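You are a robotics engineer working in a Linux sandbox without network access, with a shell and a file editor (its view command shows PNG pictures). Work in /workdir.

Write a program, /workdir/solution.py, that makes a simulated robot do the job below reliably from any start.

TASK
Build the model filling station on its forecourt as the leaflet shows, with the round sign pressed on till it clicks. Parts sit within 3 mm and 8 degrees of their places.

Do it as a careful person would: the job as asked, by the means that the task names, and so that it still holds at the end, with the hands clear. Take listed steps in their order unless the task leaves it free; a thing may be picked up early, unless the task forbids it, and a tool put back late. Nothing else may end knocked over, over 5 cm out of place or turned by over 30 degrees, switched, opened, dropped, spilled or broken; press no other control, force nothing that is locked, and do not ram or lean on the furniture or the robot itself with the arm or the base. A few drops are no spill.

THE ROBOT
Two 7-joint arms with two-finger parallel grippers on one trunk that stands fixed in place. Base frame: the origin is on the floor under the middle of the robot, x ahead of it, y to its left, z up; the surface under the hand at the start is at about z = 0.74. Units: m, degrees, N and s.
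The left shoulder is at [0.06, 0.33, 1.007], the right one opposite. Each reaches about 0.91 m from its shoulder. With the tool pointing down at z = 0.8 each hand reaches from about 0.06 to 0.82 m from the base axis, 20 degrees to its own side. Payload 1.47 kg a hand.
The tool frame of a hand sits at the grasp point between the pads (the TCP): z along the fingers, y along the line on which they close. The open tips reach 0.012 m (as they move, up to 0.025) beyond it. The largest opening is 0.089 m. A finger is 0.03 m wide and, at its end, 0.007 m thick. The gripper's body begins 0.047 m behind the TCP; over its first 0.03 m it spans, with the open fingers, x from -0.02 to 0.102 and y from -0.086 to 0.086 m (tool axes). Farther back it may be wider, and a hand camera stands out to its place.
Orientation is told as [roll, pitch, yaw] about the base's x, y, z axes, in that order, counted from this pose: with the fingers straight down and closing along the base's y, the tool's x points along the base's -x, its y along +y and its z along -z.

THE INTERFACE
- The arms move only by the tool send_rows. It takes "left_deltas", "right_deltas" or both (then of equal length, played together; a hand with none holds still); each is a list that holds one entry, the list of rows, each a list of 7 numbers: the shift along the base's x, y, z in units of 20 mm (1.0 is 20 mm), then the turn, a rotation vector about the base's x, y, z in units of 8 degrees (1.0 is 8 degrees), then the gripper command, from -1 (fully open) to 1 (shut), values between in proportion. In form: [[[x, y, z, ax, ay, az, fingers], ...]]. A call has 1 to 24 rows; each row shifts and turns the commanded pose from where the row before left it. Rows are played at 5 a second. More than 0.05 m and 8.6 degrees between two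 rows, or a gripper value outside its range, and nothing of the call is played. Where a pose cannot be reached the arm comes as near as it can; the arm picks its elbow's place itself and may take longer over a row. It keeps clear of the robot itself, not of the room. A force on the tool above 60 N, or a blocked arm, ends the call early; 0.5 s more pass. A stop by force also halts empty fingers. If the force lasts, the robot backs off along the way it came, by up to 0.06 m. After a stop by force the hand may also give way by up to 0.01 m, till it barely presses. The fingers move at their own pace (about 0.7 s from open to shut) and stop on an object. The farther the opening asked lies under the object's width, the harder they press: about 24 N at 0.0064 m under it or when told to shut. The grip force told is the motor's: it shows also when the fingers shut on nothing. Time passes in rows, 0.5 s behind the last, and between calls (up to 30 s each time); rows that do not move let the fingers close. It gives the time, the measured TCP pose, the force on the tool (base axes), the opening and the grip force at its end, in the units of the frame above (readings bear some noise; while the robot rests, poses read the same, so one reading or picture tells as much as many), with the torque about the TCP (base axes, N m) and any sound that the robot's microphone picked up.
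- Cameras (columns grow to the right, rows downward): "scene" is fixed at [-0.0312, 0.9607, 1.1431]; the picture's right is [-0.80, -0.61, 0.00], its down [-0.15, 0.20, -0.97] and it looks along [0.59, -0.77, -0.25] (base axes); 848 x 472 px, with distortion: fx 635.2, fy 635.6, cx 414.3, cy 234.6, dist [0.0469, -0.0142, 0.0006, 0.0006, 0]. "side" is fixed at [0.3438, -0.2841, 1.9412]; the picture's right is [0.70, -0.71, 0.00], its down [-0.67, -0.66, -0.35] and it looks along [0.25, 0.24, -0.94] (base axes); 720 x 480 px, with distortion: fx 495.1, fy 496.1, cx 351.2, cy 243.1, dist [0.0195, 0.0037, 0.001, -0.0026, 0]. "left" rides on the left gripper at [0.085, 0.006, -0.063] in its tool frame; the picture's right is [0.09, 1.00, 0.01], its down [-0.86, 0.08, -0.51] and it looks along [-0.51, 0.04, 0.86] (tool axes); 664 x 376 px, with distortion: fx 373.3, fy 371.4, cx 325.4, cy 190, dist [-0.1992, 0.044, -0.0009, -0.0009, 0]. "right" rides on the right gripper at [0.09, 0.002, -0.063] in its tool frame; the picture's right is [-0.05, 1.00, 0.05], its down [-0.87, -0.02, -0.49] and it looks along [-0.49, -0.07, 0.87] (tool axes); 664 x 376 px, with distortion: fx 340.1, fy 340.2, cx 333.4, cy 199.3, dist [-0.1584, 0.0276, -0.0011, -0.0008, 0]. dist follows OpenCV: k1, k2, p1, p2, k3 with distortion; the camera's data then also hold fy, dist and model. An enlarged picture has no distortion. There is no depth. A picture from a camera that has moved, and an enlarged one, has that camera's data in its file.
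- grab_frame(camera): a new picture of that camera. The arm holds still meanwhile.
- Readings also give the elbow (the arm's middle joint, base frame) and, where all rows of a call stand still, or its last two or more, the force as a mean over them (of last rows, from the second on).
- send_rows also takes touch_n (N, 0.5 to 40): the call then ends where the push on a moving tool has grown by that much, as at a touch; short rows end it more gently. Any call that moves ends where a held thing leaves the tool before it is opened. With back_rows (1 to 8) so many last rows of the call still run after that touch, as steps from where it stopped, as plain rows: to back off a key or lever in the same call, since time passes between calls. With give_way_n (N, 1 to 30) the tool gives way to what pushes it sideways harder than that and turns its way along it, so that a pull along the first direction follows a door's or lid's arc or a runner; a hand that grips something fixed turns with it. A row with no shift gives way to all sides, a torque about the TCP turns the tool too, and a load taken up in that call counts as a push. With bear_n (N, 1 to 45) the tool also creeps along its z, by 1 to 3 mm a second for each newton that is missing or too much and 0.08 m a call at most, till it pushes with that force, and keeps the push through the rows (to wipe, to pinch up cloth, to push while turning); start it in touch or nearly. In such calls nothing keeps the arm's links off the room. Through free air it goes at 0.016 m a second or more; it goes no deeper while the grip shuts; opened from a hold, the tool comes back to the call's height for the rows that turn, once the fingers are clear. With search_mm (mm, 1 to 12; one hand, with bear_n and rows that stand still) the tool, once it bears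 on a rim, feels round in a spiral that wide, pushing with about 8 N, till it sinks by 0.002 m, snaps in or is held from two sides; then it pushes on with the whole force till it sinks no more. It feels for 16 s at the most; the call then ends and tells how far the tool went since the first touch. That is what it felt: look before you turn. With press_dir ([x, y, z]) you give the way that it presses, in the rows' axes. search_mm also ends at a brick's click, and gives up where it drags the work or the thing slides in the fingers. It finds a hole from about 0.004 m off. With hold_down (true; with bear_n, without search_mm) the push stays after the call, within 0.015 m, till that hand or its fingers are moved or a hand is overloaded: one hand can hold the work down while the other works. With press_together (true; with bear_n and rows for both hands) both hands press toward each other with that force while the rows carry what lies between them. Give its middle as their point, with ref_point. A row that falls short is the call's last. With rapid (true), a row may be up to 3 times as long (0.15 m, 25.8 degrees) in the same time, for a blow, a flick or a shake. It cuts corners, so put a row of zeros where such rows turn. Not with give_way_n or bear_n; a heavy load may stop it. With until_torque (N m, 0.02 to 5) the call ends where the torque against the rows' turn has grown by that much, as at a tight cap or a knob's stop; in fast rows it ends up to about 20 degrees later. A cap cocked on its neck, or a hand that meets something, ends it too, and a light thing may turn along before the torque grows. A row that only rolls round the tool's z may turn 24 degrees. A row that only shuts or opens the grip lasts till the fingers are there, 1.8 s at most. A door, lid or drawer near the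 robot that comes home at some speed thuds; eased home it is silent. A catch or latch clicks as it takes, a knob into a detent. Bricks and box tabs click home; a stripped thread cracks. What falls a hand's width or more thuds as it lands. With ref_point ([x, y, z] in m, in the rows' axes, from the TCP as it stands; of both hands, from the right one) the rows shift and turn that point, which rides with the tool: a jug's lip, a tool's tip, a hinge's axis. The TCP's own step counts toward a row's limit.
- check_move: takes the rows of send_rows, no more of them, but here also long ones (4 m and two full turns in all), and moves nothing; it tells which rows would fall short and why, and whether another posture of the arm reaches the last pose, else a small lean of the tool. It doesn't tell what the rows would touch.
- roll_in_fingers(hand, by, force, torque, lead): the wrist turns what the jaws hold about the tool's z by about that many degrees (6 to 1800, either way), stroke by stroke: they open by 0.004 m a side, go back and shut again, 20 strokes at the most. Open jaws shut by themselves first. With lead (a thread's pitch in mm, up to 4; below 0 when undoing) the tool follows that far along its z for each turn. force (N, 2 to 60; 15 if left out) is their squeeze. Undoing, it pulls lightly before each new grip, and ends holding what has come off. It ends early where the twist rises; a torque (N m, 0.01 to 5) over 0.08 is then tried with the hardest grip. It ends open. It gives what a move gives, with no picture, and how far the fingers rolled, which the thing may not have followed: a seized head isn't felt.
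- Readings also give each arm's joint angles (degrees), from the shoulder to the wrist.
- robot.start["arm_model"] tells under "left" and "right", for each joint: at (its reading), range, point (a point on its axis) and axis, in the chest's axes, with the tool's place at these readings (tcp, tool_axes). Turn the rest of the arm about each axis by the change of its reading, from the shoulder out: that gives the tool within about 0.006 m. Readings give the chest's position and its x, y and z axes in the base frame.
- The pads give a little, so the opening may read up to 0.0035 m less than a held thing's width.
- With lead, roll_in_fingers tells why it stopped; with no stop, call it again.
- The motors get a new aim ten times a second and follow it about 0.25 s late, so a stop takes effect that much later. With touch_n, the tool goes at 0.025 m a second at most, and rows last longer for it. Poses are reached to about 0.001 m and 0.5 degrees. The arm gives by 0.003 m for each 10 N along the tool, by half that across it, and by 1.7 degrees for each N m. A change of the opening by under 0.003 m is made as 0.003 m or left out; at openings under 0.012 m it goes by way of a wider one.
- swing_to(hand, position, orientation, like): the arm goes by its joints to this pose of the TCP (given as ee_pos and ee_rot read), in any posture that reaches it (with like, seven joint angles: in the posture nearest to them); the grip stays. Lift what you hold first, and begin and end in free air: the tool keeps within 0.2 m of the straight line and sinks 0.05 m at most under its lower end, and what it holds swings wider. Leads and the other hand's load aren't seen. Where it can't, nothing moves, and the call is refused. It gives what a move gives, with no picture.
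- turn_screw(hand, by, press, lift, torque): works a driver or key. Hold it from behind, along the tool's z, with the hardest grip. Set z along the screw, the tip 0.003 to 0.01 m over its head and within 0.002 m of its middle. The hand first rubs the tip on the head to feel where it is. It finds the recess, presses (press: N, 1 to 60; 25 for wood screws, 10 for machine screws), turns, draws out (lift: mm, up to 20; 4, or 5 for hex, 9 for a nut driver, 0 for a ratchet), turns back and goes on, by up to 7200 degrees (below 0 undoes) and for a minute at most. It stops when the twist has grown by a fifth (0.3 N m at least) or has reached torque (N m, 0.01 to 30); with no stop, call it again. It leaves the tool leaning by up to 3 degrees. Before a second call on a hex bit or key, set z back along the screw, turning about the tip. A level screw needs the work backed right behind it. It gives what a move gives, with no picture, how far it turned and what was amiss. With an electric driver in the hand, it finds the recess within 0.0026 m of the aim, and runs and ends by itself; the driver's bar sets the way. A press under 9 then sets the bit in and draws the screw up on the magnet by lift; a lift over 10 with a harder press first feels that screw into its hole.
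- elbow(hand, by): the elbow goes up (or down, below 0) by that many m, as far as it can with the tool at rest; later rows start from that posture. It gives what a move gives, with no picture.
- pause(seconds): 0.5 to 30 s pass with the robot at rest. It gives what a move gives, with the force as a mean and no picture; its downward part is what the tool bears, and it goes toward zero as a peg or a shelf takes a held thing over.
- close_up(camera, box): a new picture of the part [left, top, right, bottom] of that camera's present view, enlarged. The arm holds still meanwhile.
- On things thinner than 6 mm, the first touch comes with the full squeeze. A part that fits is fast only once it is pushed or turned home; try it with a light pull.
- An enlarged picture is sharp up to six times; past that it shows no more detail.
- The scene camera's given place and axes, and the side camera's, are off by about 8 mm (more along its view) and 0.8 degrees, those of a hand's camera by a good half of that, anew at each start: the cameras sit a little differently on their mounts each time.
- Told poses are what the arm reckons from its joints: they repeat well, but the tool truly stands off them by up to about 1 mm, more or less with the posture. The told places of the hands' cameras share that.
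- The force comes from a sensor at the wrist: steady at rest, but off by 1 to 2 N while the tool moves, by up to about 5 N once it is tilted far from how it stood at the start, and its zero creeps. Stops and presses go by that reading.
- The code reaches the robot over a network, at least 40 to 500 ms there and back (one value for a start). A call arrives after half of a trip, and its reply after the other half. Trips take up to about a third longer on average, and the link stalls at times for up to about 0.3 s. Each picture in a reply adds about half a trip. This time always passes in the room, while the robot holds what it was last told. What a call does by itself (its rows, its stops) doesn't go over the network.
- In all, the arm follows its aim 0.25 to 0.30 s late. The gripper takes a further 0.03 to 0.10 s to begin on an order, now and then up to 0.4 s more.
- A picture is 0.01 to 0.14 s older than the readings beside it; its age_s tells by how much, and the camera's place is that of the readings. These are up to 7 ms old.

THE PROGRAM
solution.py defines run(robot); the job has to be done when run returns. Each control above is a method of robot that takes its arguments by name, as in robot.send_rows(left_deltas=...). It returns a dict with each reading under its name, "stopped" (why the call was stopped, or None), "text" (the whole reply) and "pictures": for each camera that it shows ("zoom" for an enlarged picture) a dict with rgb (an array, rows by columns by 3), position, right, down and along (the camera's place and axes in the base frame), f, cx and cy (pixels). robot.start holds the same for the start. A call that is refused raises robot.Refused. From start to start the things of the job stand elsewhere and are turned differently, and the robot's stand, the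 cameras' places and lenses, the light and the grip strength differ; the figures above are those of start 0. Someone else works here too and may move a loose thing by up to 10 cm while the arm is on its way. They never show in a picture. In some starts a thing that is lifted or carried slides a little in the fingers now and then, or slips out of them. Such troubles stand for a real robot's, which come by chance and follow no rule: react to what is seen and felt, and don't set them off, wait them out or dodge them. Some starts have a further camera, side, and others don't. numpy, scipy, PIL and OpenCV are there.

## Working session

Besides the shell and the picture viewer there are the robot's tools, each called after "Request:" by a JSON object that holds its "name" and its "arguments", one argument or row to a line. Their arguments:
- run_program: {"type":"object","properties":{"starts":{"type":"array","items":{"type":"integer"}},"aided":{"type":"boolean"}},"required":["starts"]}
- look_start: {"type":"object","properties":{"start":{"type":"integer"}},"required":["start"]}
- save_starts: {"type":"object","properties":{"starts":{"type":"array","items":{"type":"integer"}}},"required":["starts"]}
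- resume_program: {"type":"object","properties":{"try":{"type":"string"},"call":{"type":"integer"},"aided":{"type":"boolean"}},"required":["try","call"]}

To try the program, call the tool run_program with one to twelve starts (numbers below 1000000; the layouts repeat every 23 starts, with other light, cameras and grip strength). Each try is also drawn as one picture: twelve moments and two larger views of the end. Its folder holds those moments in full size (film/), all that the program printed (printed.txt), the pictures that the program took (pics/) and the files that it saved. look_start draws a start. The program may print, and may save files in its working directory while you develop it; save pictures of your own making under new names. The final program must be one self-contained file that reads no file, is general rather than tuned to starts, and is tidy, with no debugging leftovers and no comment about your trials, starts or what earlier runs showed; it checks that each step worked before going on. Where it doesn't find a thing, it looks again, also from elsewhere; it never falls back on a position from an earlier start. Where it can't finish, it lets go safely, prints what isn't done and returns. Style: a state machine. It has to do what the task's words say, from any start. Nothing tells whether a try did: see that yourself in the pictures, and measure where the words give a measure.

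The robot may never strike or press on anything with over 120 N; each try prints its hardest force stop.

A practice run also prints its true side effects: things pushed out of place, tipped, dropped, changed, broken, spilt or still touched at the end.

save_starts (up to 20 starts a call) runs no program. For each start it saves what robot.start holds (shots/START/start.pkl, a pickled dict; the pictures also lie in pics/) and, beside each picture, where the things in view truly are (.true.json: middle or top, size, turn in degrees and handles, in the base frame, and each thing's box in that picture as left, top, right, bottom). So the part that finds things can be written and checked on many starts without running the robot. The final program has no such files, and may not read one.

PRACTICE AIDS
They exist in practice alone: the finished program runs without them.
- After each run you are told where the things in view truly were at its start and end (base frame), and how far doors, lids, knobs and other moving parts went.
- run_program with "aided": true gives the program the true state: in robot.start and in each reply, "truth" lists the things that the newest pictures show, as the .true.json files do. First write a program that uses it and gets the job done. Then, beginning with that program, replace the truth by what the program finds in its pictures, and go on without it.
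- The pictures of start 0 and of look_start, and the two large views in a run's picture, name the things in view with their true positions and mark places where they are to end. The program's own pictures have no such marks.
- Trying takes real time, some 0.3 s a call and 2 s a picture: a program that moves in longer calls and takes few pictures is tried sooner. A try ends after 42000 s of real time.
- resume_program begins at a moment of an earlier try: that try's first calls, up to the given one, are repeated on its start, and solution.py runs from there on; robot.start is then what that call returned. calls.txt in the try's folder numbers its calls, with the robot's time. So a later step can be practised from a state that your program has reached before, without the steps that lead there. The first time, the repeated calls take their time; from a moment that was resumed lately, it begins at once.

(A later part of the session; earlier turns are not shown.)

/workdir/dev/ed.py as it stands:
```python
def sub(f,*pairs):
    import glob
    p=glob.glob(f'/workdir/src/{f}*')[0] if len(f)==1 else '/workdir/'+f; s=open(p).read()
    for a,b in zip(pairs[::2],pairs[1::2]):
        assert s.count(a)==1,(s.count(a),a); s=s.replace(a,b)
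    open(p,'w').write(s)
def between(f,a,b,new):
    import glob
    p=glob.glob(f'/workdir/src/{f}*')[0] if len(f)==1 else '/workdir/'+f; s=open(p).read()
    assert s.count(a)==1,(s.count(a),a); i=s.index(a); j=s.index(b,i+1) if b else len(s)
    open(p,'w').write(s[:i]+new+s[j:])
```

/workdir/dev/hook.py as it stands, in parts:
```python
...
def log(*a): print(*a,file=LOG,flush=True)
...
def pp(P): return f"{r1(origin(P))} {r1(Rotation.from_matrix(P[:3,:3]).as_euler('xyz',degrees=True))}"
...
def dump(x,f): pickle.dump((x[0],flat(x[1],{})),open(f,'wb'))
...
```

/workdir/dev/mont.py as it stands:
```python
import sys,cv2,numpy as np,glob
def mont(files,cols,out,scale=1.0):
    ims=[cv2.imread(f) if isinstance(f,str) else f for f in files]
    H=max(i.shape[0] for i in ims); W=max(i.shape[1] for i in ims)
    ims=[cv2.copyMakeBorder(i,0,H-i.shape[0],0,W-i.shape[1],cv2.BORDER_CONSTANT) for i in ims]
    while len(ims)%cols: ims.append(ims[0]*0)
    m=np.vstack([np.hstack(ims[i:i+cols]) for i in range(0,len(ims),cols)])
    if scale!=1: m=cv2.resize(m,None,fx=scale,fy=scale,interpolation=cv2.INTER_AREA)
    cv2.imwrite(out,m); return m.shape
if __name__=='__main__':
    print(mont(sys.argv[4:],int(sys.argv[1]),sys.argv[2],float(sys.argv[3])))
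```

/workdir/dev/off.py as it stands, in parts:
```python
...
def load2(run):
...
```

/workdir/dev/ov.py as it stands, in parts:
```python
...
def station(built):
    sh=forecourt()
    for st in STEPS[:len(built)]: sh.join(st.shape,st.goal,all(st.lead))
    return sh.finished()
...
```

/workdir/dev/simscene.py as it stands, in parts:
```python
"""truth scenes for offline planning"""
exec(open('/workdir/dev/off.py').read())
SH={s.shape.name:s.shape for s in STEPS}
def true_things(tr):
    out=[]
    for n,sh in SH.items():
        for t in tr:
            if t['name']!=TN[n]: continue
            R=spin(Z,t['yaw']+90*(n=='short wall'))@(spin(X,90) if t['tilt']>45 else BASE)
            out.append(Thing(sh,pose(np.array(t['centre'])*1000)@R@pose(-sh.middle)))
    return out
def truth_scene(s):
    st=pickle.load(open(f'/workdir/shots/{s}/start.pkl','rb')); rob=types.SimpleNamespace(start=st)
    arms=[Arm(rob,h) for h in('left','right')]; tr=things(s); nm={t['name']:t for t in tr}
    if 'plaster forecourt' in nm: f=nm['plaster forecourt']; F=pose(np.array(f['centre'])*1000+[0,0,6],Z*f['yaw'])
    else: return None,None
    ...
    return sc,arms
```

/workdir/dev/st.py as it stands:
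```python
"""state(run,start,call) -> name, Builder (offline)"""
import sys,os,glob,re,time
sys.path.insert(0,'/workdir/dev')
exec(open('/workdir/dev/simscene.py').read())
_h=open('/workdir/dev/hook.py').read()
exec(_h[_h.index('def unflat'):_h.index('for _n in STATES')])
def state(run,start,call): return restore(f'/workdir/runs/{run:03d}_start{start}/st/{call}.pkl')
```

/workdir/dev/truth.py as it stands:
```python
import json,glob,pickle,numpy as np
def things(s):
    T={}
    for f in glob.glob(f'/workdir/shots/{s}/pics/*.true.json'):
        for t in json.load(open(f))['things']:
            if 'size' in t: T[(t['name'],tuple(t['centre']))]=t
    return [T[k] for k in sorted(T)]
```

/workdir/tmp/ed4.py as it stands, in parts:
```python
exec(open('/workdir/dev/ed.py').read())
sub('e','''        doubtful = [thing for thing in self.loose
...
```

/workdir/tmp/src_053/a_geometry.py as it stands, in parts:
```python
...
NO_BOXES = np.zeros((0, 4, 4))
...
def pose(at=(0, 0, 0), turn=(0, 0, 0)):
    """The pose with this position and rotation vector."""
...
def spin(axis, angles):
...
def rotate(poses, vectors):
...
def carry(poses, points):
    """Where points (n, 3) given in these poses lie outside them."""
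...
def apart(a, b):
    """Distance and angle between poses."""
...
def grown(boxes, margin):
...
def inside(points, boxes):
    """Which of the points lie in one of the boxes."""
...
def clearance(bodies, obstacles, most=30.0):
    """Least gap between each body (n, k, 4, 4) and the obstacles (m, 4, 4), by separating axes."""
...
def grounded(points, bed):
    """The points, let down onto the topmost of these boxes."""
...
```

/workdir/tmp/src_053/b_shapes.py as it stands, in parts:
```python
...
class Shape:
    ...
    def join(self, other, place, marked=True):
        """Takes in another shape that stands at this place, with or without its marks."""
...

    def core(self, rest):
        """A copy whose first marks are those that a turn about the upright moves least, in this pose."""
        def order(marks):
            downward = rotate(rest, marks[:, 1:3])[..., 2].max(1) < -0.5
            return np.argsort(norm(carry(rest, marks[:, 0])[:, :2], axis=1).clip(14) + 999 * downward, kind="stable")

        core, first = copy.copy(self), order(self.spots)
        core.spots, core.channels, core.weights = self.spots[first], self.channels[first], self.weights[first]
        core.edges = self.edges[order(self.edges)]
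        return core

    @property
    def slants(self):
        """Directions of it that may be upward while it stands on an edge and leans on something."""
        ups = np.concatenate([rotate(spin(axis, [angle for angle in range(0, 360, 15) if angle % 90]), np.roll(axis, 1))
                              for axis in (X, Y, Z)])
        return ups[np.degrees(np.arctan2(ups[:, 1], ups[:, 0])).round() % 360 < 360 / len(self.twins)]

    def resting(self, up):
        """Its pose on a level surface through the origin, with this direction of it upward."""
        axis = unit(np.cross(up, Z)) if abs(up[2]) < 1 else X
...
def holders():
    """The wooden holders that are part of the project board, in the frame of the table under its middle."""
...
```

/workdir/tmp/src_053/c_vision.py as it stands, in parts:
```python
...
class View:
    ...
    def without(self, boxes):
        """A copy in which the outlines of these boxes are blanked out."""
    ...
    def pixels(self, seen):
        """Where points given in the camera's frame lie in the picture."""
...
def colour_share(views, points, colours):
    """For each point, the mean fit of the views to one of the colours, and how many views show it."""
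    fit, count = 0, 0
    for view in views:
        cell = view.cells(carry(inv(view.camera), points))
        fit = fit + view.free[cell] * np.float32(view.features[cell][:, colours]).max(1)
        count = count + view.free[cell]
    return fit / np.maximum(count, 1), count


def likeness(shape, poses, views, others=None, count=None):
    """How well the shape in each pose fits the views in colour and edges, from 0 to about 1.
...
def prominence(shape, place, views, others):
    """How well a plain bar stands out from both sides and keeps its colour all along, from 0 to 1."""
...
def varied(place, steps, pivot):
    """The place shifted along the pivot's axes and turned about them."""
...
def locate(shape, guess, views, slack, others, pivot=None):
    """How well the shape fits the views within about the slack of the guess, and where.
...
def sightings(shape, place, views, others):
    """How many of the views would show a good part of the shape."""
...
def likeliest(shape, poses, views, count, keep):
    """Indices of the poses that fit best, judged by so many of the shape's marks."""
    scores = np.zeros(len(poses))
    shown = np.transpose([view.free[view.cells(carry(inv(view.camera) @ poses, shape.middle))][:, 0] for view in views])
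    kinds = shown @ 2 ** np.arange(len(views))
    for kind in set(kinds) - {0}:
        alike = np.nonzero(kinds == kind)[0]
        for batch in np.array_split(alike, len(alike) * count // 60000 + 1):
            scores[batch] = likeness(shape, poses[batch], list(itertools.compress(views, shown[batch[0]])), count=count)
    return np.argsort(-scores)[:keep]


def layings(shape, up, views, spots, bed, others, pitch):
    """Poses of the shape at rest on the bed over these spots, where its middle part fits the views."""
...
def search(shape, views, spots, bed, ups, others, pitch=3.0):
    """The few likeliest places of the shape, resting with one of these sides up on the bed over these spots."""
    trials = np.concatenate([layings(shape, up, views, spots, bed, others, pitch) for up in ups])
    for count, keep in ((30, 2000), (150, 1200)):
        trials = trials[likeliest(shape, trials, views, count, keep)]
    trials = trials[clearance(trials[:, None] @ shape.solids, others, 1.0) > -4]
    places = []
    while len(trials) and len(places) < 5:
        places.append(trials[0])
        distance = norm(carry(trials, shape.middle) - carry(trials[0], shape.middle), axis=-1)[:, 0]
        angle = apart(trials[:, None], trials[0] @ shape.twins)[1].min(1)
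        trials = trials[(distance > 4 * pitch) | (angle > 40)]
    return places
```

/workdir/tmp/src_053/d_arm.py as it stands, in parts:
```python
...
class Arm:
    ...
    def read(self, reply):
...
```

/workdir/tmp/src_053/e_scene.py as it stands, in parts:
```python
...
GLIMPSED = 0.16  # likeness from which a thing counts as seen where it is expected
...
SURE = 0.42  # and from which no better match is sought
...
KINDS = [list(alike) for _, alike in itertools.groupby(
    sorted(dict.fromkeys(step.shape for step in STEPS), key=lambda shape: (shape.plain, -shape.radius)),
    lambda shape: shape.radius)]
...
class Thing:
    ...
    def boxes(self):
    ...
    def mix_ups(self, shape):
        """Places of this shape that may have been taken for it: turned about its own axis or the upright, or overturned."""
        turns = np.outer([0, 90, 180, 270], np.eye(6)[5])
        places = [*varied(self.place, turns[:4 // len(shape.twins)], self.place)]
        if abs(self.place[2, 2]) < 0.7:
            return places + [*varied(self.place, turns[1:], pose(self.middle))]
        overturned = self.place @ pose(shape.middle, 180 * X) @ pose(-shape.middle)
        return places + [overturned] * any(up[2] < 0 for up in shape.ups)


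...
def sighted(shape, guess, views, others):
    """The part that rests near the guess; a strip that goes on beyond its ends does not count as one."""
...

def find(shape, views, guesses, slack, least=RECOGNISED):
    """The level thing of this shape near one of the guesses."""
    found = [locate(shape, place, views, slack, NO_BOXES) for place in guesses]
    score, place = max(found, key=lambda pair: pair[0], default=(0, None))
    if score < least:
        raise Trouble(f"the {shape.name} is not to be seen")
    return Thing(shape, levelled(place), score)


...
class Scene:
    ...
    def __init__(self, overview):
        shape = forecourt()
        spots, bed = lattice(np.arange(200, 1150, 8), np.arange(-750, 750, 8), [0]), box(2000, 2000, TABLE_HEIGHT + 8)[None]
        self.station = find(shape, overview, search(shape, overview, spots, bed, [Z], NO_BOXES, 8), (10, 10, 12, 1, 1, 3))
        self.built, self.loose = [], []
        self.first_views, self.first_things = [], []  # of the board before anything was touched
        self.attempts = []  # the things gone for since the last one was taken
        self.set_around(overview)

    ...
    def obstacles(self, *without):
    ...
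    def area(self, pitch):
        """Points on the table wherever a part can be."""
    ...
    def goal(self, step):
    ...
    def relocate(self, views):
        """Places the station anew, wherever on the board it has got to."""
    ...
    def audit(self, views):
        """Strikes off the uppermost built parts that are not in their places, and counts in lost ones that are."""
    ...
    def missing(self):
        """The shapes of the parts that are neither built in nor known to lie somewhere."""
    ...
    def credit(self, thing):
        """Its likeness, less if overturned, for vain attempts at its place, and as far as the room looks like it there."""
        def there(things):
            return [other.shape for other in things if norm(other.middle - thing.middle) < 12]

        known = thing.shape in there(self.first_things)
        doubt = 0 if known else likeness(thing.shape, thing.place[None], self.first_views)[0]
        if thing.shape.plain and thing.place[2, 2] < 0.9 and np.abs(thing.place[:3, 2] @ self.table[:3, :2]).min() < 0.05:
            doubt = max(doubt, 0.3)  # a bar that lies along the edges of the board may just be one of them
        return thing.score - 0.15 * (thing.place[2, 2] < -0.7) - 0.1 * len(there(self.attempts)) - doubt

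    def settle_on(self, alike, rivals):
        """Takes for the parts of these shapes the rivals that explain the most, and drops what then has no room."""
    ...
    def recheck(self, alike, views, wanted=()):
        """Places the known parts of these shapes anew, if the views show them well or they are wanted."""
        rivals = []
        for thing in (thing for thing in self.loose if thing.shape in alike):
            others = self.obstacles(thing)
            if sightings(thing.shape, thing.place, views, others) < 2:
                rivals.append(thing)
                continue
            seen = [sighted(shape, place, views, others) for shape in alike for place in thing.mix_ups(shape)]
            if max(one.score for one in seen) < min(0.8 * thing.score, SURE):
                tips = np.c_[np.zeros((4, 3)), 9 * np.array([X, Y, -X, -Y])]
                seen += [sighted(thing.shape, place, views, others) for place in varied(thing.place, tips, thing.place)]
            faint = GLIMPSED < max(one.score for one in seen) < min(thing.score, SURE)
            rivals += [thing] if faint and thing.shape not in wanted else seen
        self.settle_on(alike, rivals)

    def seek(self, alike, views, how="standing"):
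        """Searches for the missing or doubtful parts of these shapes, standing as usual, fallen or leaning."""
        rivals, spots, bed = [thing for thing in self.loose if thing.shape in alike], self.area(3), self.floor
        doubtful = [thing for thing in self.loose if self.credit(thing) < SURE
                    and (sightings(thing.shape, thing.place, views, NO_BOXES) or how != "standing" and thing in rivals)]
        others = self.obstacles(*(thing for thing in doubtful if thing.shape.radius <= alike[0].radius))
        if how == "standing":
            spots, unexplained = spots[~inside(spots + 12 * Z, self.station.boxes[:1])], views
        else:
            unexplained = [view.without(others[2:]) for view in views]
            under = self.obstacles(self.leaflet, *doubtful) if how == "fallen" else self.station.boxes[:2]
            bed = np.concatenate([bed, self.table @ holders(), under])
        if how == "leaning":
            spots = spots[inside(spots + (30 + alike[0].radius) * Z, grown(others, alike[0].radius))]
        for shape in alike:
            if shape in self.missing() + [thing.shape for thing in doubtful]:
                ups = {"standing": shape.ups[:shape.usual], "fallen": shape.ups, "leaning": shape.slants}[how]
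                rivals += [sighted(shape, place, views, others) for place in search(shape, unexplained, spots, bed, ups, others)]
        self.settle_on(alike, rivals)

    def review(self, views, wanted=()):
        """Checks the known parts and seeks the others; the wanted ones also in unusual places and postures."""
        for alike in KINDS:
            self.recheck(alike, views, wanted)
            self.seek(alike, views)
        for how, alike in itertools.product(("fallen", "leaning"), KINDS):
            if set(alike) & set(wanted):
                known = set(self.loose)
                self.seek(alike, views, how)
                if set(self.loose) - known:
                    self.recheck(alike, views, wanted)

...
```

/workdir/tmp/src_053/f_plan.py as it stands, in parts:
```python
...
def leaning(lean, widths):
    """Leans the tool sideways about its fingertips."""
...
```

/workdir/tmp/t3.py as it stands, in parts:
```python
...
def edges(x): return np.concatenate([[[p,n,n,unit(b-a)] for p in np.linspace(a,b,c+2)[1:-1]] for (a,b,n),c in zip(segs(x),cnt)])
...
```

View /workdir/tmp/m.png

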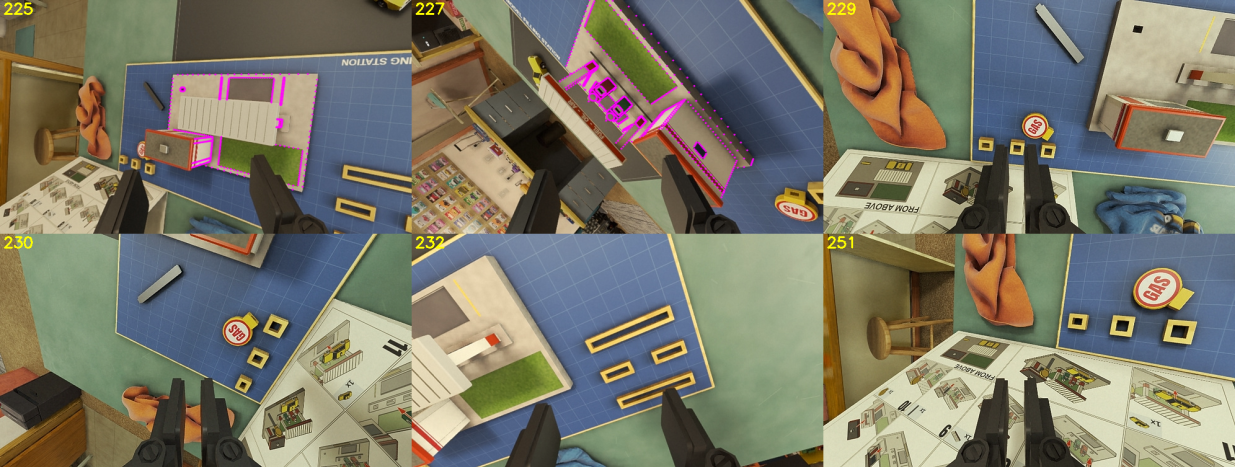

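```bash
cd /workdir && export OMP_NUM_THREADS=1 && n=$(grep -n "DROP long" runs/054_start2396/log.txt | cut -d: -f1); tail -n +$n runs/054_start2396/log.txt | awk '/picture/{p=$2; if(!a)a=p; next} /review/{print "  review",a"-"p,$2,$3,$4,$5,$6,$7,$8; a=0; next} /^     (short|long) wall|^==|^!!|DROP/{print}' | cut -c1-110 | grep -v "== recover" | head -60
```

```text
   DROP long wall 23 29 [66.8, 113.0, 36.9] [-3.6, 0.8, -0.2]
!! Trouble('dropped long wall')
== survey call 234 real 913
  review 57-63 17s missing ['long wall']   
     short wall 0.35 [535.4, 167.4, 750.0] [-41.5, 19.6, 142.7]
  review 0-63 51s missing []    
     long wall 0.92 [533.3, 100.8, 745.6] [89.9, -0.3, 72.2] 
== choose call 253 real 1034
  review 64-66 21s missing ['short wall']   
     long wall 0.74 [533.5, 101.1, 744.9] [89.4, 0.3, 72.2] 
!! Trouble('the short wall is not to be seen')
== survey call 263 real 1129
  review 67-82 43s missing ['short wall']   
     long wall 0.86 [533.4, 101.0, 745.3] [89.8, -0.1, 72.1] 
  review 0-82 140s missing ['short wall']   
     long wall 0.85 [533.4, 101.0, 745.3] [89.8, -0.1, 72.1] 
== choose call 303 real 1426
!! Trouble('the short wall is not to be seen')
== survey call 305 real 1461
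  review 83-98 49s missing ['short wall']   
     long wall 0.90 [533.5, 100.8, 745.4] [89.8, -0.1, 72.2] 
  review 0-98 121s missing ['short wall']   
     long wall 0.90 [533.5, 100.8, 745.4] [89.8, -0.1, 72.2] 
== choose call 346 real 1749
!! Trouble('the short wall is not to be seen')
== survey call 348 real 1770
  review 99-114 36s missing ['short wall']   
     long wall 0.92 [533.5, 101.1, 745.4] [89.8, -0.2, 72.1] 
  review 0-114 136s missing []    
     long wall 0.92 [533.5, 101.1, 745.4] [89.8, -0.2, 72.1] 
     short wall 0.36 [625.0, 535.0, 761.9] [149.3, 61.3, 53.8]
== choose call 390 real 2034
  review 115-117 18s missing []    
     short wall 0.46 [619.5, 475.3, 764.9] [158.8, 47.4, -118.8]
== drag call 398 real 2086
!! Trouble('there is no way to get at the short wall')
== survey call 400 real 2104
  review 118-133 46s missing []    
     long wall 0.94 [533.5, 100.9, 745.2] [89.7, -0.3, 72.1] 
== choose call 440 real 2250
  review 134-136 11s missing []    
     short wall 0.42 [623.5, 473.8, 755.7] [140.8, 44.9, -130.0]
== drag call 448 real 2293
!! Trouble('there is no way to get at the short wall')
== survey call 450 real 2306
  review 137-152 42s missing []    
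     long wall 0.91 [533.4, 101.1, 745.1] [89.7, -0.1, 72.1] 
== choose call 490 real 2447
  review 153-155 20s missing []    
     short wall 0.32 [547.9, 209.7, 754.9] [62.3, 74.9, -34.8]
== approach call 499 real 2508
== choose call 507 real 2536
  review 156-159 21s missing []    
     long wall 0.94 [533.6, 101.1, 745.5] [90.0, 0.2, 72.1] 
     short wall 0.43 [600.8, 69.2, 824.6] [-173.3, -3.2, 69.4]
== approach call 516 real 2582
```

```bash
cd /workdir && export OMP_NUM_THREADS=1 && python3 dev/show.py 54:2396 3 0.62 57 58 59 60 68 70 | tail -1; grep -n "^def wall" -A22 src/b_shapes.py;  grep -n "^def forecourt" -A28 src/b_shapes.py; sed -n 136,150p src/b_shapes.py; grep -n "^def grounded" -A26 src/a_geometry.py
```

```text
(467, 1235, 3)
144:def wall(name, half, period=180):
145-    shape = Shape(name, period, ups=(Z, Y, X, -Z) + (-Y, -X) * (period == 360))
146-    shape.block(box(half, 4, (0, 76)), "white")
147-    shape.patch(box(half, 4, (62, 67)), [Y, -Y], "red", 1.5)
148-    shape.patch(box(half, 4, (62, 67)), [X, -X], "red", 0.3, outlined=False)
149-    shape.hold(Y, 8, (0, 0, 70))
150-    if half < 40:
151-        shape.hold(X, 2 * half, (0, 0, 68), (0, 0, 40))
152-    else:
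153-        shape.hold(Y, 8, (-28, 0, 70), (28, 0, 70), (-49, 0, 50), (49, 0, 50))
154-        shape.hold(Z, 76, (-30, 0, 38), (0, 0, 38), (30, 0, 38))
155-    return shape
156-
157-
158-def short_wall():
159-    return wall("short wall", 17.6).finished()
160-
161-
162-def back_wall():
163-    shape = wall("long wall", 55)
164-    shape.patch(box(9.5, 4, (43, 55)), [Y, -Y], "opening", 0.7)
165-    return shape.finished()
166-
284:def forecourt():
285-    def level(x, y, half_x, half_y, z):
286-        return box((x - half_x, x + half_x), (y - half_y, y + half_y), (z - 1, z))
287-
288-    shape = Shape("forecourt", period=360)
289-    shape.block(box(150, 95, (-16, 0)), "white", 0.05)
290-    shape.patch(box(150, 95, (-1, 0)), [Z], "white", outlined=False)
291-    shape.patch(level(-68, 57, 75, 31, 0.4), [Z], "grass")
292-    shape.patch(level(-40, -66, 43.5, 22.7, 0), [Z], "grey", 0.2)
293-    shape.solid(level(-40, -12, 78, 14, 4) @ np.diag([1, 1, 7, 1]) @ pose(-0.86 * Z))
294-    for rim in ((82, 58, 55.3, 26.3, 0), (82, 58, 46.7, 17.7, 0), (118, -62, 6.3, 4.3, 0),
295-                (-100, -12, 6.3, 6.3, 4), (20, -12, 6.3, 6.3, 4),
296-                (-60, -12, 10.3, 7.3, 4), (-20, -12, 10.3, 7.3, 4), (-100, -66, 1.1, 23, 0), (20, -66, 1.1, 23, 0)):
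297-        shape.outline(carry(level(*rim), np.array([Z + X + Y, Z + X - Y, Z - X - Y, Z - X + Y])), Z)
298-    return shape.finished()
299-
300-
301-def holders():
302-    """The wooden holders that are part of the project board, in the frame of the table under its middle."""
303-    sockets = [(210, 115, 12.5, 12.5, 10), (265, 115, 12.5, 12.5, 10), (320, 115, 12.5, 10.5, 10)]
304-    slots = [(-262, 125, 61.5, 10.5, 6), (-262, 20, 61.5, 10.5, 6), (-302, 72, 24, 10.5, 6), (-222, 72, 24, 10.5, 6)]
305-    return np.array([pose((x, y, 8)) @ box(half_x, half_y, (0, height)) for x, y, half_x, half_y, height in sockets + slots])
306-
307-
308-def leaflet():
309-    shape, sheet = Shape("leaflet", period=360), Shape("sheet")
310-    sheet.dots(lattice(np.arange(-200, 201, 25), [0], np.arange(10, 300, 25)), -Y, "bright", 10)
311-    sheet.outline([(-210, 0, 300), (-210, 0, 150), (-210, 0, 70), (-210, 0, 0),
312-                   (210, 0, 0), (210, 0, 70), (210, 0, 150), (210, 0, 300)], -Y, closed=False)

    def resting(self, up):
        """Its pose on a level surface through the origin, with this direction of it upward."""
        axis = unit(np.cross(up, Z)) if abs(up[2]) < 1 else X
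        turned = spin(axis, np.degrees(np.arccos(up[2]))) @ pose(-self.middle)
        return pose(-Z * carry(turned, self.corners)[:, 2].min()) @ turned


def wall(name, half, period=180):
    shape = Shape(name, period, ups=(Z, Y, X, -Z) + (-Y, -X) * (period == 360))
    shape.block(box(half, 4, (0, 76)), "white")
    shape.patch(box(half, 4, (62, 67)), [Y, -Y], "red", 1.5)
    shape.patch(box(half, 4, (62, 67)), [X, -X], "red", 0.3, outlined=False)
    shape.hold(Y, 8, (0, 0, 70))
    if half < 40:
153:def grounded(points, bed):
154-    """The points, let down onto the topmost of these boxes."""
155-    def cells(points):
156-        return np.int32(points[..., :2] / 2 + [100, 500])
157-
158-    heights = np.zeros((1000, 1000))
159-    for piece in sorted(carry(bed, CUBE), key=lambda piece: piece[:, 2].max()):
160-        cv2.fillConvexPoly(heights, cv2.convexHull(cells(piece)), piece[:, 2].max())
161-    cell = cells(points).clip(0, 999)
162-    return np.concatenate([points[..., :2], heights[cell[..., 1:], cell[..., :1]]], axis=-1)
163-
164-
165-def bedded(places, outline, bed):
166-    """The level places, let down and tipped till a slab within these corners rests on the boxes."""
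167-    low, high = outline.min(0) + 2.5, outline.max(0) - 2.5
168-    sole = lattice(*[np.linspace(low[k], high[k], min(int((high - low)[k] / 7) + 2, 9)) for k in (0, 1)], [0])
169-    axes = rotate(spin(Z, np.arange(0, 360, 30)), X)
170-    tips = pose(turn=[0 * Z, *np.multiply.outer([4, 8, 13, 19, 26, 35], axes).reshape(-1, 3)])
171-    rises, result = np.float32(sole @ tips[:, 2, :3].T), places.copy()
172-    for batch in np.array_split(result, len(result) // 1000 + 1):
173-        under = np.float32(grounded(carry(batch, sole), bed)[..., 2])
174-        batch[:, 2, 3], uneven = under[:, 0], np.ptp(under, axis=1) > 0
175-        heights = (under[uneven, :, None] - rises).max(1)
176-        batch[uneven, 2, 3] = heights.min(1)
177-        batch[uneven] = batch[uneven] @ tips[heights.argmin(1)]
178-    return result
179-
```

View /workdir/tmp/m.png

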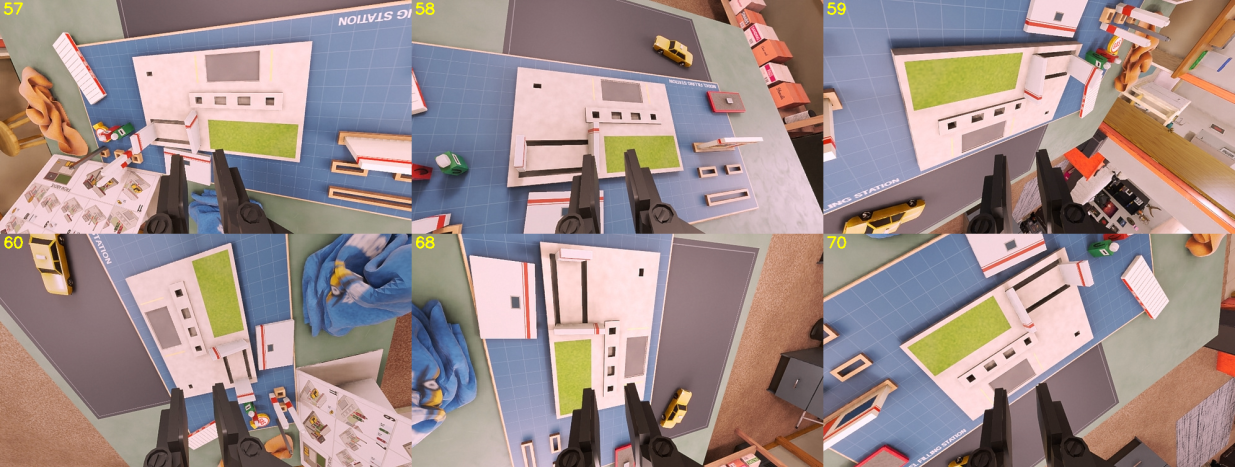

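```bash
cd /workdir && export OMP_NUM_THREADS=1 && cat > tmp/sw.py <<'E'
exec(open('/workdir/dev/st.py').read())
V,S,tr,calls,start=load2('054_start2396'); _,B=state(54,2396,263); sc=B.scene; sh=SH['short wall']
vs=[V[i] for i in range(57,64)]; others=sc.obstacles()
best=[]
for yaw in (0,180):
  for t in (-8,0,8):
    P=pose((657,28,772))@spin(Z,77+yaw)@spin(X,90+t)@spin(Z,90)@pose(-sh.middle)
    th=sighted(sh,P,vs,others); best.append(th); print(yaw,t,round(th.score,2),pp(th.place))
T=max(best,key=lambda t:t.score); print(T.middle,T.place[2,:3].round(2),[likeness(sh,T.place[None],[v],others).round(2) for v in vs], 'clear',clearance(T.boxes[None],others))
un=[v.without(others[2:]) for v in vs]; bed=np.concatenate([sc.floor,sc.table@holders(),sc.obstacles(sc.leaflet)])
L=layings(sh,X,un,sc.area(3),bed,others,3.0)
def near(L): 
    d=norm(carry(L,sh.middle)[:,0]-T.middle,axis=1); a=apart(L[:,None],T.place@sh.twins)[1].min(1); return np.nonzero((d<7)&(a<15))[0]
i=near(L); print(len(L),len(i), likeness(sh,L[i],un).round(2) if len(i) else '')
for p in search(sh,un,sc.area(3),bed,sh.ups,others): print(pp(p),likeness(sh,p[None],un).round(2),round(sighted(sh,p,vs,others).score,2))
pickle.dump(T.place,open('/workdir/tmp/T.pkl','wb'))
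E
python3 tmp/sw.py
```

```text
0 -8 0.47 [621.   36.5 764.5] [ -1.2 -78.4 167.9]
0 0 0.46 [620.9  36.4 765. ] [  0.4 -79.3 166.4]
0 8 0.47 [621.   36.5 764.6] [ -1.2 -78.5 167.9]
180 -8 0.15 [693.7  19.4 779.9] [175.9 -78.3 170.8]
180 0 0.15 [693.8  19.6 779.3] [175.5 -79.  171.4]
180 8 0.15 [693.7  19.4 780.1] [176.2 -78.1 170.5]
[657.23603674  27.91694433 772.16102769] [ 0.98 -0.    0.2 ] [array([0.41]), array([0.41]), array([0.47]), array([0.43]), array([0.51]), array([0.21]), array([0.26])] clear [-10.07942901]
7500 0 
[712.6 339.9 746.5] [  90.  -35. -102.] [0.36] 0.17
[638.2 355.7 746.5] [90. 35. 78.] [0.2] 0.21
[649.4 337.7 753.6] [90. 35. 78.] [0.4] 0.24
[717.2 282.  770.7] [ -6. -90.   0.] [0.11] 0.11
[663.3 331.3 754.1] [90. 35. 78.] [0.34] 0.21
```

```bash
cd /workdir && export OMP_NUM_THREADS=1 && sed -n 24,34p dev/off.py | cut -c1-220; cat > tmp/pc.py <<'E'
exec(open('/workdir/dev/st.py').read())
V,S,tr,calls,start=load2('054_start2411'); _,B=state(54,2411,975); sc=B.scene; sh=SH['pole']
print([t for t in S[229]['truth'] if 'pole' in t['name']])
P=pose((817.0, 226.4, 742.9),Rotation.from_euler('xyz',[85.7, 0.8, -47.9],degrees=True).as_rotvec(degrees=True))
vs=[V[i] for i in range(225,232)]; o=sc.obstacles(*sc.loose); T=sighted(sh,P,vs,o); print(T.score,pp(T.place),prominence(sh,T.place,vs,o))
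for i in (225,226,228,229,230,231,289,290,291,293,294,295):
    v=V[i]; px=np.int32(v.pixels(carry(inv(v.camera),T.middle+4*Z))[0])
    if (px>0).all() and (px<v.size).all():
        c=np.float32(v.rgb[px[1]-1:px[1]+2,px[0]-1:px[0]+2].mean((0,1))*v.arm.gains/255); print(i,cv2.cvtColor(c[None,None],cv2.COLOR_RGB2HSV)[0,0].round(2),likeness(sh,T.place[None],[v],o).round(2))
E
python3 tmp/pc.py
```

```text
def err(sh,P,tr):
    c=carry(P,sh.middle)[0]; T=[t for t in tr if t['name']==TN[sh.name]]
    if not T: return 'notruth'
    t=min(T,key=lambda t:norm(np.array(t['centre'])*1000-c)); yaw=np.degrees(np.arctan2(P[1,0],P[0,0])); per=360/len(sh.twins)
    if sh.name=='sign': per=180
    d=c-np.array(t['centre'])*1000; a=(yaw+90*(sh.name=='short wall')-t['yaw']+per/2)%per-per/2
    return ('ok ' if norm(d)<3.5 and abs(a)<5 else 'BAD')+f"{np.round(d,1)} {a:.0f} t{t['tilt']}"

GAINS={0:[205,187,171],10:[210,197,179],13:[196,192,175],19:[194,182,170],2:[216,193,177],9:[189,181,178]}
GAINS={k:list(np.mean(v)/np.array(v)) for k,v in GAINS.items()}

[{'name': 'sign pole', 'centre': [0.781, 0.192, 0.745], 'size': [0.012, 0.008, 0.1], 'yaw': -47.0, 'tilt': 90, 'foot_top_z': [0.741, 0.749]}]
0.46720651198934676 [815.9 227.4 743.7] [ 89.7   2.9 -47.1] 0.9307615908077478
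225 [15.85  0.05  0.26] [0.59]
228 [8.86 0.04 0.38] [0.48]
229 [218.27   0.08   0.69] [0.24]
230 [220.94   0.06   0.61] [0.3]
231 [221.89   0.11   0.82] [0.11]
290 [171.92   0.02   0.48] [0.67]
293 [220.82   0.09   0.69] [0.3]
294 [30.98  0.02  0.35] [0.59]
295 [223.09   0.04   0.56] [0.37]
```

```bash
cd /workdir && export OMP_NUM_THREADS=1 && python3 - <<'E'
exec(open('/workdir/dev/ed.py').read())
sub('c','[:, colours]).max(1)','[:, colours]).max(1, initial=0)')
between('b','    def core(self, rest):','    @property\n    def slants','''    def core(self, rest):
        """A copy whose first marks, of each colour in turn, are those that a turn about the upright moves least."""
        def order(marks, colours):
            downward = rotate(rest, marks[:, 1:3])[..., 2].max(1) < -0.5
            near = np.argsort(norm(carry(rest, marks[:, 0])[:, :2], axis=1).clip(14) + 999 * downward, kind="stable")
            ranks = np.tril(colours[near] == colours[near, None]).sum(1)
            return near[np.argsort(ranks + 999 * downward[near], kind="stable")]

        core, first = copy.copy(self), order(self.spots, self.channels)
        core.spots, core.channels, core.weights = self.spots[first], self.channels[first], self.weights[first]
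        core.edges = self.edges[order(self.edges, np.zeros(len(self.edges)))]
        return core

''')
sub('e','''.min() < 0.05:
            doubt = max(doubt, 0.3)  #''','''.min() < 0.1:
            doubt = max(doubt, 0.65 * thing.score)  #''',
'standing as usual, fallen or leaning."""','standing as usual, fallen, piled or leaning."""',
'''        if how == "standing":
            spots, unexplained = spots[~inside(spots + 12 * Z, self.station.boxes[:1])], views
        else:
            unexplained = [view.without(others[2:]) for view in views]
            under = self.obstacles(self.leaflet, *doubtful) if how == "fallen" else self.station.boxes[:2]
            bed = np.concatenate([bed, self.table @ holders(), under])
''','''        unexplained = [view.without(others[2:]) for view in views] if how in ("fallen", "leaning") else views
        if how == "standing":
            spots = spots[~inside(spots + 12 * Z, self.station.boxes[:1])]
        else:
            under = self.station.boxes[:2] if how == "leaning" else self.obstacles(self.leaflet, *doubtful)
            bed = np.concatenate([bed, self.table @ holders(), under])
        if how == "piled":
            spots = spots[grounded(spots, grown(under[2:], 10))[:, 2] > 0]
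''','("fallen", "leaning"), KINDS','("fallen", "piled", "leaning"), KINDS')
E
cat > dev/dr.py <<'E'
"""dr.py run:start[:n]... : the first survey after each bench drop, offline"""
import sys; A=sys.argv[1:]
exec(open('/workdir/dev/st.py').read())
for a in A:
    r,s,*only=map(int,a.split(':')); V,S,tr,calls,start=load2(f'{r:03d}_start{s}')
    L=open(f'/workdir/runs/{r:03d}_start{s}/log.txt').read(); c0=int(re.search(r'== choose call (\d+)',L)[1])
    for n,m in enumerate(re.finditer(r'DROP ([a-z ]+) \d',L)):
        if only and n not in only: continue
        mm=re.search(r'== survey call (\d+)(.*?)\n==',L[m.end():],re.S)
        if not mm: continue
        c=int(mm[1]); ids=[int(i) for i in re.findall(r'picture (\d+)',mm[2])]
        try: _,B=state(r,s,c)
        except Exception as e: print(a,n,'nostate',e); continue
        sc=B.scene; sc.first_views=[V[i] for i,x in enumerate(S) if x['tag']=='survey' and x['call']<=c0]
        for v in sc.first_views: arm=B.arms[v.arm.side=='right']; v.arm.correction=arm.correction; v.arm.offset=arm.offset
        vs=[V[i] for i in ids]; t=time.time()
        if len(vs)<5: continue
        sc.relocate(vs[:4]); sc.audit(vs[:4]); sc.review(vs); [sc.recheck(k,vs) for k in KINDS]
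        if sc.missing(): sc.review(vs,sc.missing())
        T={(x['name'],*np.round(x['centre'],2)):x for i in ids for x in S[i]['truth'] or []}.values(); out=[]
        known=sc.loose+[Thing(st.shape,sc.goal(st)) for st in sc.built]
        for x in T:
            if x['name'] in TN.values() and x['name'] not in('plaster forecourt','model filling station leaflet'):
                d=[(norm(k.middle-1000*np.array(x['centre'])),k.score) for k in known if TN[k.shape.name]==x['name']]
                if min(d,default=(99,))[0]>8: out.append(f"LOST {x['name']} t{x['tilt']} {carry(inv(sc.station.place),1000*np.array(x['centre']))[0].round()}")
                elif x['name']==TN[m[1]] and x['tilt']>3: out.append(f"ok {min(d)[1]:.2f}")
        for k in sc.loose:
            if not any(o.shape is k.shape and norm(o.middle-k.middle)<6 for o in sc.first_things) and not any(TN[k.shape.name]==x['name'] and norm(k.middle-1000*np.array(x['centre']))<8 for x in T):
                out.append(f'PHANTOM {k.shape.name} {k.score:.2f}/{sc.credit(k):.2f} {carry(inv(sc.station.place),k.middle)[0].round()}')
        print(f'{r}:{s}:{n}',m[1],f'p{ids[0]}-{ids[-1]} {time.time()-t:.0f}s',' | '.join(out),flush=True)
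        for i in ids: del V[i]
E
timeout 570 python3 dev/dr.py 54:2396:1 54:2402:5 54:2411:5
```

```text
Traceback (most recent call last):
  File "/workdir/dev/dr.py", line 19, in <module>
    if sc.missing(): sc.review(vs,sc.missing())
                     ~~~~~~~~~^^^^^^^^^^^^^^^^^
  File "<string>", line 1430, in review
  File "<string>", line 1418, in seek
KeyError: 'piled'
```

```bash
cd /workdir && export OMP_NUM_THREADS=1 && python3 - <<'E'
exec(open('/workdir/dev/ed.py').read())
sub('e','{"standing": shape.ups[:shape.usual], "fallen": shape.ups, "leaning": shape.slants}[how]','{"standing": shape.ups[:shape.usual], "leaning": shape.slants}.get(how, shape.ups)')
E
timeout 570 python3 dev/dr.py 54:2396:1 54:2402:5 54:2411:5
```

```text
54:2396:1 long wall p57-63 138s ok 0.92 | LOST short shop wall t78 [31. 48. 15.] | LOST short shop wall t6 [163.  47. 176.] | PHANTOM short wall 0.35/0.33 [-348.    9.    2.]
54:2402:5 green pump p161-167 35s ok 0.43
54:2411:5 pole p225-231 11s LOST short shop wall t71 [-66. 136.  48.] | LOST sign pole t90 [221. -45. -13.] | PHANTOM pole 0.27/0.18 [406. 169.  26.]
```

```bash
cd /workdir && export OMP_NUM_THREADS=1 && cat > dev/tr.py <<'E'
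def trace(sh,T,sc,vs,others,up):
    un=[v.without(others[2:]) for v in vs]; bed=np.concatenate([sc.floor,sc.table@holders(),sc.station.boxes])
    def near(L,D=7,Aa=20): 
        d=norm(carry(L,sh.middle)[:,0]-T.middle,axis=1); a=apart(L[:,None],T.place@sh.twins)[1].min(1); return np.nonzero((d<D)&(a<Aa))[0]
    global likeliest; _l=likeliest
    def likeliest(shape,poses,views,count,keep):
        o=_l(shape,poses,views,count,10**9); i=near(poses[o]) if len(poses) else []
        print('  stage',count,len(poses),'keep',keep,'rank',i[:3]); return o[:keep]
    for p in search(sh,un,sc.area(3),bed,up,others):
        t=sighted(sh,p,vs,others); print(carry(inv(sc.station.place),t.middle).round(),likeness(sh,p[None],un).round(2),round(t.score,2),norm(t.middle-T.middle).round())
    likeliest=_l; print('true',likeness(sh,T.place[None],un).round(2))
E
sed -i '/^for i in (225/,$d; /truth/d' tmp/pc.py; cat >> tmp/pc.py <<'E'
exec(open('/workdir/dev/tr.py').read()); trace(sh,T,sc,vs,o,sh.ups)
E
sed -i '/^un=/,$d; s/; print(yaw.*//' tmp/sw.py; cat >> tmp/sw.py <<'E'
exec(open('/workdir/dev/tr.py').read()); trace(sh,T,sc,vs,others,sh.ups)
E
python3 tmp/pc.py; python3 tmp/sw.py
```

```text
0.46720651198934676 [815.9 227.4 743.7] [ 89.7   2.9 -47.1] 0.9307615908077478
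  stage 14 230850 keep 1500 rank []
  stage 14 431868 keep 1500 rank [4286 4553 4843]
  stage 14 438948 keep 1500 rank []
  stage 30 19500 keep 2000 rank []
  stage 150 2000 keep 1200 rank []
[[-258.   49.   -6.]] [0.65] 0.92 490.0
[[86. 91.  4.]] [0.39] 0.6 192.0
[[90. 90.  3.]] [0.52] 0.63 189.0
[[-69.  98. -11.]] [0.39] 0.48 323.0
[[-180. -215.  -21.]] [0.31] 0.38 437.0
true [0.37]
[657.23603674  27.91694433 772.16102769] [ 0.98 -0.    0.2 ] [array([0.41]), array([0.41]), array([0.47]), array([0.43]), array([0.51]), array([0.21]), array([0.26])] clear [-10.07942901]
  stage 14 207792 keep 1500 rank []
  stage 14 431052 keep 1500 rank []
  stage 14 476148 keep 1500 rank [1663 3296 3965]
  stage 14 207792 keep 1500 rank []
  stage 30 24000 keep 2000 rank []
  stage 150 2000 keep 1200 rank []
[[340. 105.  -7.]] [0.19] 0.34 315.0
[[-351.    8.    0.]] [0.4] 0.38 385.0
[[-373.    4.  -19.]] [0.36] 0.23 408.0
[[-347.   10.    3.]] [0.35] 0.28 380.0
[[-358.    6.   -4.]] [0.31] 0.34 392.0
true [0.45]
```

```bash
cd /workdir && export OMP_NUM_THREADS=1 && python3 - <<'E'
exec(open('/workdir/dev/ed.py').read())
sub('a','def grounded(points, bed):','''def occurrences(labels):
    """For each of the labels, how often it has come before."""
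    order = np.argsort(labels, kind="stable")
    return (np.arange(len(labels)) - np.searchsorted(labels[order], labels[order]))[np.argsort(order)]


def grounded(points, bed):''')
sub('b','''            ranks = np.tril(colours[near] == colours[near, None]).sum(1)
            return near[np.argsort(ranks + 999 * downward[near], kind="stable")]
''','''            return near[np.argsort(occurrences(colours[near]) + 999 * downward[near], kind="stable")]
''')
sub('c','''    """Indices of the poses that fit best, judged by so many of the shape's marks."""''','''    """Indices of the poses that fit best, judged by so many of the shape's marks; no spot gets more than its share."""''',
'''    return np.argsort(-scores)[:keep]
''','''    order = np.argsort(-scores)[:np.count_nonzero(scores > 0)]
    cells = carry(poses[order], shape.middle)[:, 0] // 24 @ [1, 1000, 0]
    return order[occurrences(cells) <= keep // 100][:keep]
''','''    """The few likeliest places of the shape''','''    """The likeliest places of the shape''','len(places) < 5:','len(places) < 80:','    return places\n','    return np.reshape(places, (-1, 4, 4))\n')
sub('e','search(shape, overview, spots, bed, [Z], NO_BOXES, 8), (10','search(shape, overview, spots, bed, [Z], NO_BOXES, 8), (10',
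'''    """The level thing of this shape near one of the guesses."""
    found = [locate(shape, place, views, slack, NO_BOXES) for place in guesses]''','''    """The level thing of this shape near one of the first few guesses."""
    found = [locate(shape, place, views, slack, NO_BOXES) for place in guesses[:6]]''',
'''                rivals += [sighted(shape, place, views, others) for place in search(shape, unexplained, spots, bed, ups, others)]
''','''                places = search(shape, unexplained, spots, bed, ups, others)
                guesses = [Thing(shape, *guess) for guess in zip(places, likeness(shape, places, unexplained))]
                rivals += [sighted(shape, guess.place, views, others) for guess in sorted(guesses, key=self.credit)[-6:]]
''')
E
sed -i 's/    for p in search(sh,un,sc.area(3),bed,up,others):/    P=search(sh,un,sc.area(3),bed,up,others); print(len(P),near(P)); G=sorted([Thing(sh,*g) for g in zip(P,likeness(sh,P,un))],key=sc.credit)[-6:]\n    for p in [g.place for g in G]:/; s/o=_l(shape,poses,views,count,10\*\*9)/o=_l(shape,poses,views,count,keep)/' dev/tr.py
cat >> dev/tr.py <<'E'
def firsts(B,run):
    c0=int(re.search(r'== choose call (\d+)',open(f'/workdir/runs/{run}/log.txt').read())[1])
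    B.scene.first_views=[V[i] for i,x in enumerate(S) if x['tag']=='survey' and x['call']<=c0]
    for v in B.scene.first_views: arm=B.arms[v.arm.side=='right']; v.arm.correction=arm.correction; v.arm.offset=arm.offset
E
sed -i "s/; trace(/; firsts(B,'054_start2411'); trace(/" tmp/pc.py; sed -i "s/; trace(/; firsts(B,'054_start2396'); trace(/" tmp/sw.py; python3 tmp/pc.py; python3 tmp/sw.py
```

```text
0.46720651198934676 [815.9 227.4 743.7] [ 89.7   2.9 -47.1] 0.9307615908077478
  stage 14 230850 keep 1500 rank []
  stage 14 431868 keep 1500 rank []
  stage 14 438948 keep 1500 rank []
  stage 30 19500 keep 2000 rank []
  stage 150 2000 keep 1200 rank []
80 []
[[-258.   49.   -6.]] [0.65] 0.92 490.0
[[60. 95.  6.]] [0.26] 0.35 215.0
[[49. 94. 48.]] [0.24] 0.22 229.0
[[74. 96.  5.]] [0.31] 0.33 205.0
[[ 62. 100.   4.]] [0.33] 0.24 216.0
[[-308. -287.  -16.]] [0.41] 0.02 584.0
true [0.37]
[657.23603674  27.91694433 772.16102769] [ 0.98 -0.    0.2 ] [array([0.41]), array([0.41]), array([0.47]), array([0.43]), array([0.51]), array([0.21]), array([0.26])] clear [-10.07942901]
  stage 14 207792 keep 1500 rank []
  stage 14 431052 keep 1500 rank []
  stage 14 476148 keep 1500 rank [ 618  952 1104]
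  stage 14 207792 keep 1500 rank []
  stage 30 24000 keep 2000 rank [338 396 458]
  stage 150 2000 keep 1200 rank [184 231 287]
80 [14]
[[-351.    9.    1.]] [0.35] 0.27 384.0
[[-385.    2.  -26.]] [0.3] 0.19 421.0
[[-356.    7.   -2.]] [0.31] 0.35 390.0
[[-356.    7.   -2.]] [0.4] 0.37 390.0
[[350. 108. -15.]] [0.31] 0.21 326.0
[[347. 160.  -9.]] [0.33] 0.18 336.0
true [0.45]
```

```bash
cd /workdir && export OMP_NUM_THREADS=1 && python3 - <<'E'
exec(open('/workdir/dev/ed.py').read())
between('e','    def seek(self','    def review(','''    def grounds(self, how, radius, doubtful):
        """Where a part of this size may be in this way: spots for separate searches, and what bears it there."""
        spots, plinth = self.area(3), self.station.boxes[:2]
        zones = 1 * inside(spots + Z, self.board) + inside(spots + 12 * Z, plinth)
        if how == "standing":
            return [spots[zones < 2]], self.floor
        fixed, things = np.concatenate([self.floor, self.table @ holders(), plinth]), self.obstacles(self.leaflet, *doubtful)[2:]
        if how == "leaning":
            return [spots[inside(spots + (30 + radius) * Z, grown(self.obstacles(*doubtful), radius))]], fixed
        groups = [zones == zone for zone in range(3)] if how == "fallen" else [grounded(spots, grown(things, 10))[:, 2] > 0]
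        return [spots[group] for group in groups], np.concatenate([fixed, things])

    def seek(self, alike, views, how="standing"):
        """Searches for the missing or doubtful parts of these shapes, standing as usual, fallen, piled or leaning."""
        rivals = [thing for thing in self.loose if thing.shape in alike]
        doubtful = [thing for thing in self.loose if self.credit(thing) < SURE
                    and (sightings(thing.shape, thing.place, views, NO_BOXES) or how != "standing" and thing in rivals)]
        shapes = [shape for shape in alike if shape in self.missing() + [thing.shape for thing in doubtful]]
        if not shapes:
            return
        others = self.obstacles(*(thing for thing in doubtful if thing.shape.radius <= alike[0].radius))
        unexplained = [view.without(others[2:]) for view in views] if how in ("fallen", "leaning") else views
        groups, bed = self.grounds(how, alike[0].radius, doubtful)
        for shape, spots in itertools.product(shapes, groups):
            ups = {"standing": shape.ups[:shape.usual], "leaning": shape.slants}.get(how, shape.ups)
            places = search(shape, unexplained, spots, bed, ups, others)
            guesses = [Thing(shape, *guess) for guess in zip(places, likeness(shape, places, unexplained))]
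            rivals += [sighted(shape, guess.place, views, others) for guess in sorted(guesses, key=self.credit)[-5:]]
        self.settle_on(alike, rivals)

''')
sub('dev/dr.py',"for i in ids for x in S[i]['truth'] or []}","for i in ids for x in S[i]['truth'] or [] if x['centre'][2]<.885 and x not in (S[ids[0]-1]['truth'] or [])}")
E
grep -n "truth" dev/hook.py | cut -c1-250; timeout 570 python3 dev/dr.py 54:2396:1 54:2411:5
```

```text
11:    def __init__(s,r): s.r=r; s.start=r.start; s.Refused=r.Refused; s.t=0; s.truth(r.start)
12:    def truth(s,rep):
13:        new=[t for t in rep.get('truth') or [] if 'size' in t]
23:            NOW[1]+=1; s.t=rep.get('time_s',s.t); s.truth(rep); h='left' if 'left_deltas' in k or k.get('hand')=='left' else 'right'
25:                ex=[l for l in rep['text'].split('\n') if not l.startswith(('left_','right_','chest','time_s','stopped','truth','left joints','right joints')) and l.strip()]
37:    SHOTS.append(dict(p,rgb=cv2.imencode('.jpg',p['rgb'],[cv2.IMWRITE_JPEG_QUALITY,95,cv2.IMWRITE_JPEG_SAMPLING_FACTOR,cv2.IMWRITE_JPEG_SAMPLING_FACTOR_444])[1],side=arm.side,tool=arm.tool,width=arm.width,joints=arm.joints,tag=NOW[0],depth=depth,c
54:2396:1 long wall p57-63 125s ok 0.92 | LOST short shop wall t78 [31. 48. 15.] | PHANTOM short wall 0.34/0.33 [336.  86.  -5.]
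54:2411:5 pole p225-231 32s ok 0.54
```

```bash
cd /workdir && export OMP_NUM_THREADS=1 && sed -i 's/P=search(sh,un,sc.area(3),bed,up,others)/g,bed=sc.grounds("fallen",40,[]); P=search(sh,un,g[ZONE],bed,up,others)/' dev/tr.py && sed -i '1a ZONE=2' tmp/sw.py && python3 tmp/sw.py | tail -9
```

```text
  stage 150 2000 keep 1200 rank [2 4 8]
80 [1]
[[63. 24. 16.]] [0.19] 0.19 40.0
[[67. 77. 21.]] [0.15] 0.18 46.0
[[ 5. 11. 22.]] [0.22] 0.2 46.0
[[ 5. 91. 38.]] [0.14] 0.09 56.0
[[19. -5. 22.]] [0.17] 0.18 55.0
[[28. 48. 18.]] [0.27] 0.35 5.0
true [0.45]
```

```bash
cd /workdir && export OMP_NUM_THREADS=1 && python3 - <<'E'
exec(open('/workdir/dev/ed.py').read())
sub('e','def find(shape,','''def tipped(thing, pivot, views, others):
    """The part as it fits when it leans a little to each side, about this point of it."""
    tips = np.c_[np.zeros((4, 3)), 9 * np.array([X, Y, -X, -Y])]
    return [sighted(thing.shape, place, views, others) for place in varied(thing.place, tips, thing.place @ pose(pivot))]


def find(shape,''',
'''                tips = np.c_[np.zeros((4, 3)), 9 * np.array([X, Y, -X, -Y])]
                seen += [sighted(thing.shape, place, views, others) for place in varied(thing.place, tips, thing.place)]
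''','''                seen += tipped(thing, 0 * Z, views, others)
''',
'''            rivals += [sighted(shape, guess.place, views, others) for guess in sorted(guesses, key=self.credit)[-5:]]
''','''            seen = [sighted(shape, guess.place, views, others) for guess in sorted(guesses, key=self.credit)[-5:]]
            for best in sorted(seen, key=self.credit)[-1:]:
                if how != "standing" and GLIMPSED < best.score < SURE:
                    seen += tipped(best, shape.middle, views, others)
            rivals += seen
''')
E
nohup python3 dev/dr.py 54:2396 54:2402 54:2405 54:2411 50:1027 50:1029 50:1030 50:1031 50:1032 > tmp/dr1.txt 2>&1 &
sleep 575; cat tmp/dr1.txt
```

```text
54:2396:0 short wall p38-44 29s 
54:2396:1 long wall p57-63 141s ok 0.92 | LOST short shop wall t78 [31. 48. 15.] | PHANTOM short wall 0.39/0.38 [-348.    9.    2.]
54:2402:0 short wall p30-36 76s ok 0.83
54:2402:1 long wall p69-75 26s 
54:2402:2 shop front p88-94 86s ok 0.91
54:2402:3 roof p117-123 63s ok 0.88
54:2402:4 red pump p136-142 37s ok 0.70 | PHANTOM taxi 0.61/0.61 [-301. -100.   -1.]
54:2402:5 green pump p161-167 38s ok 0.43
```

```bash
sleep 578
```

```text
(no output)
```

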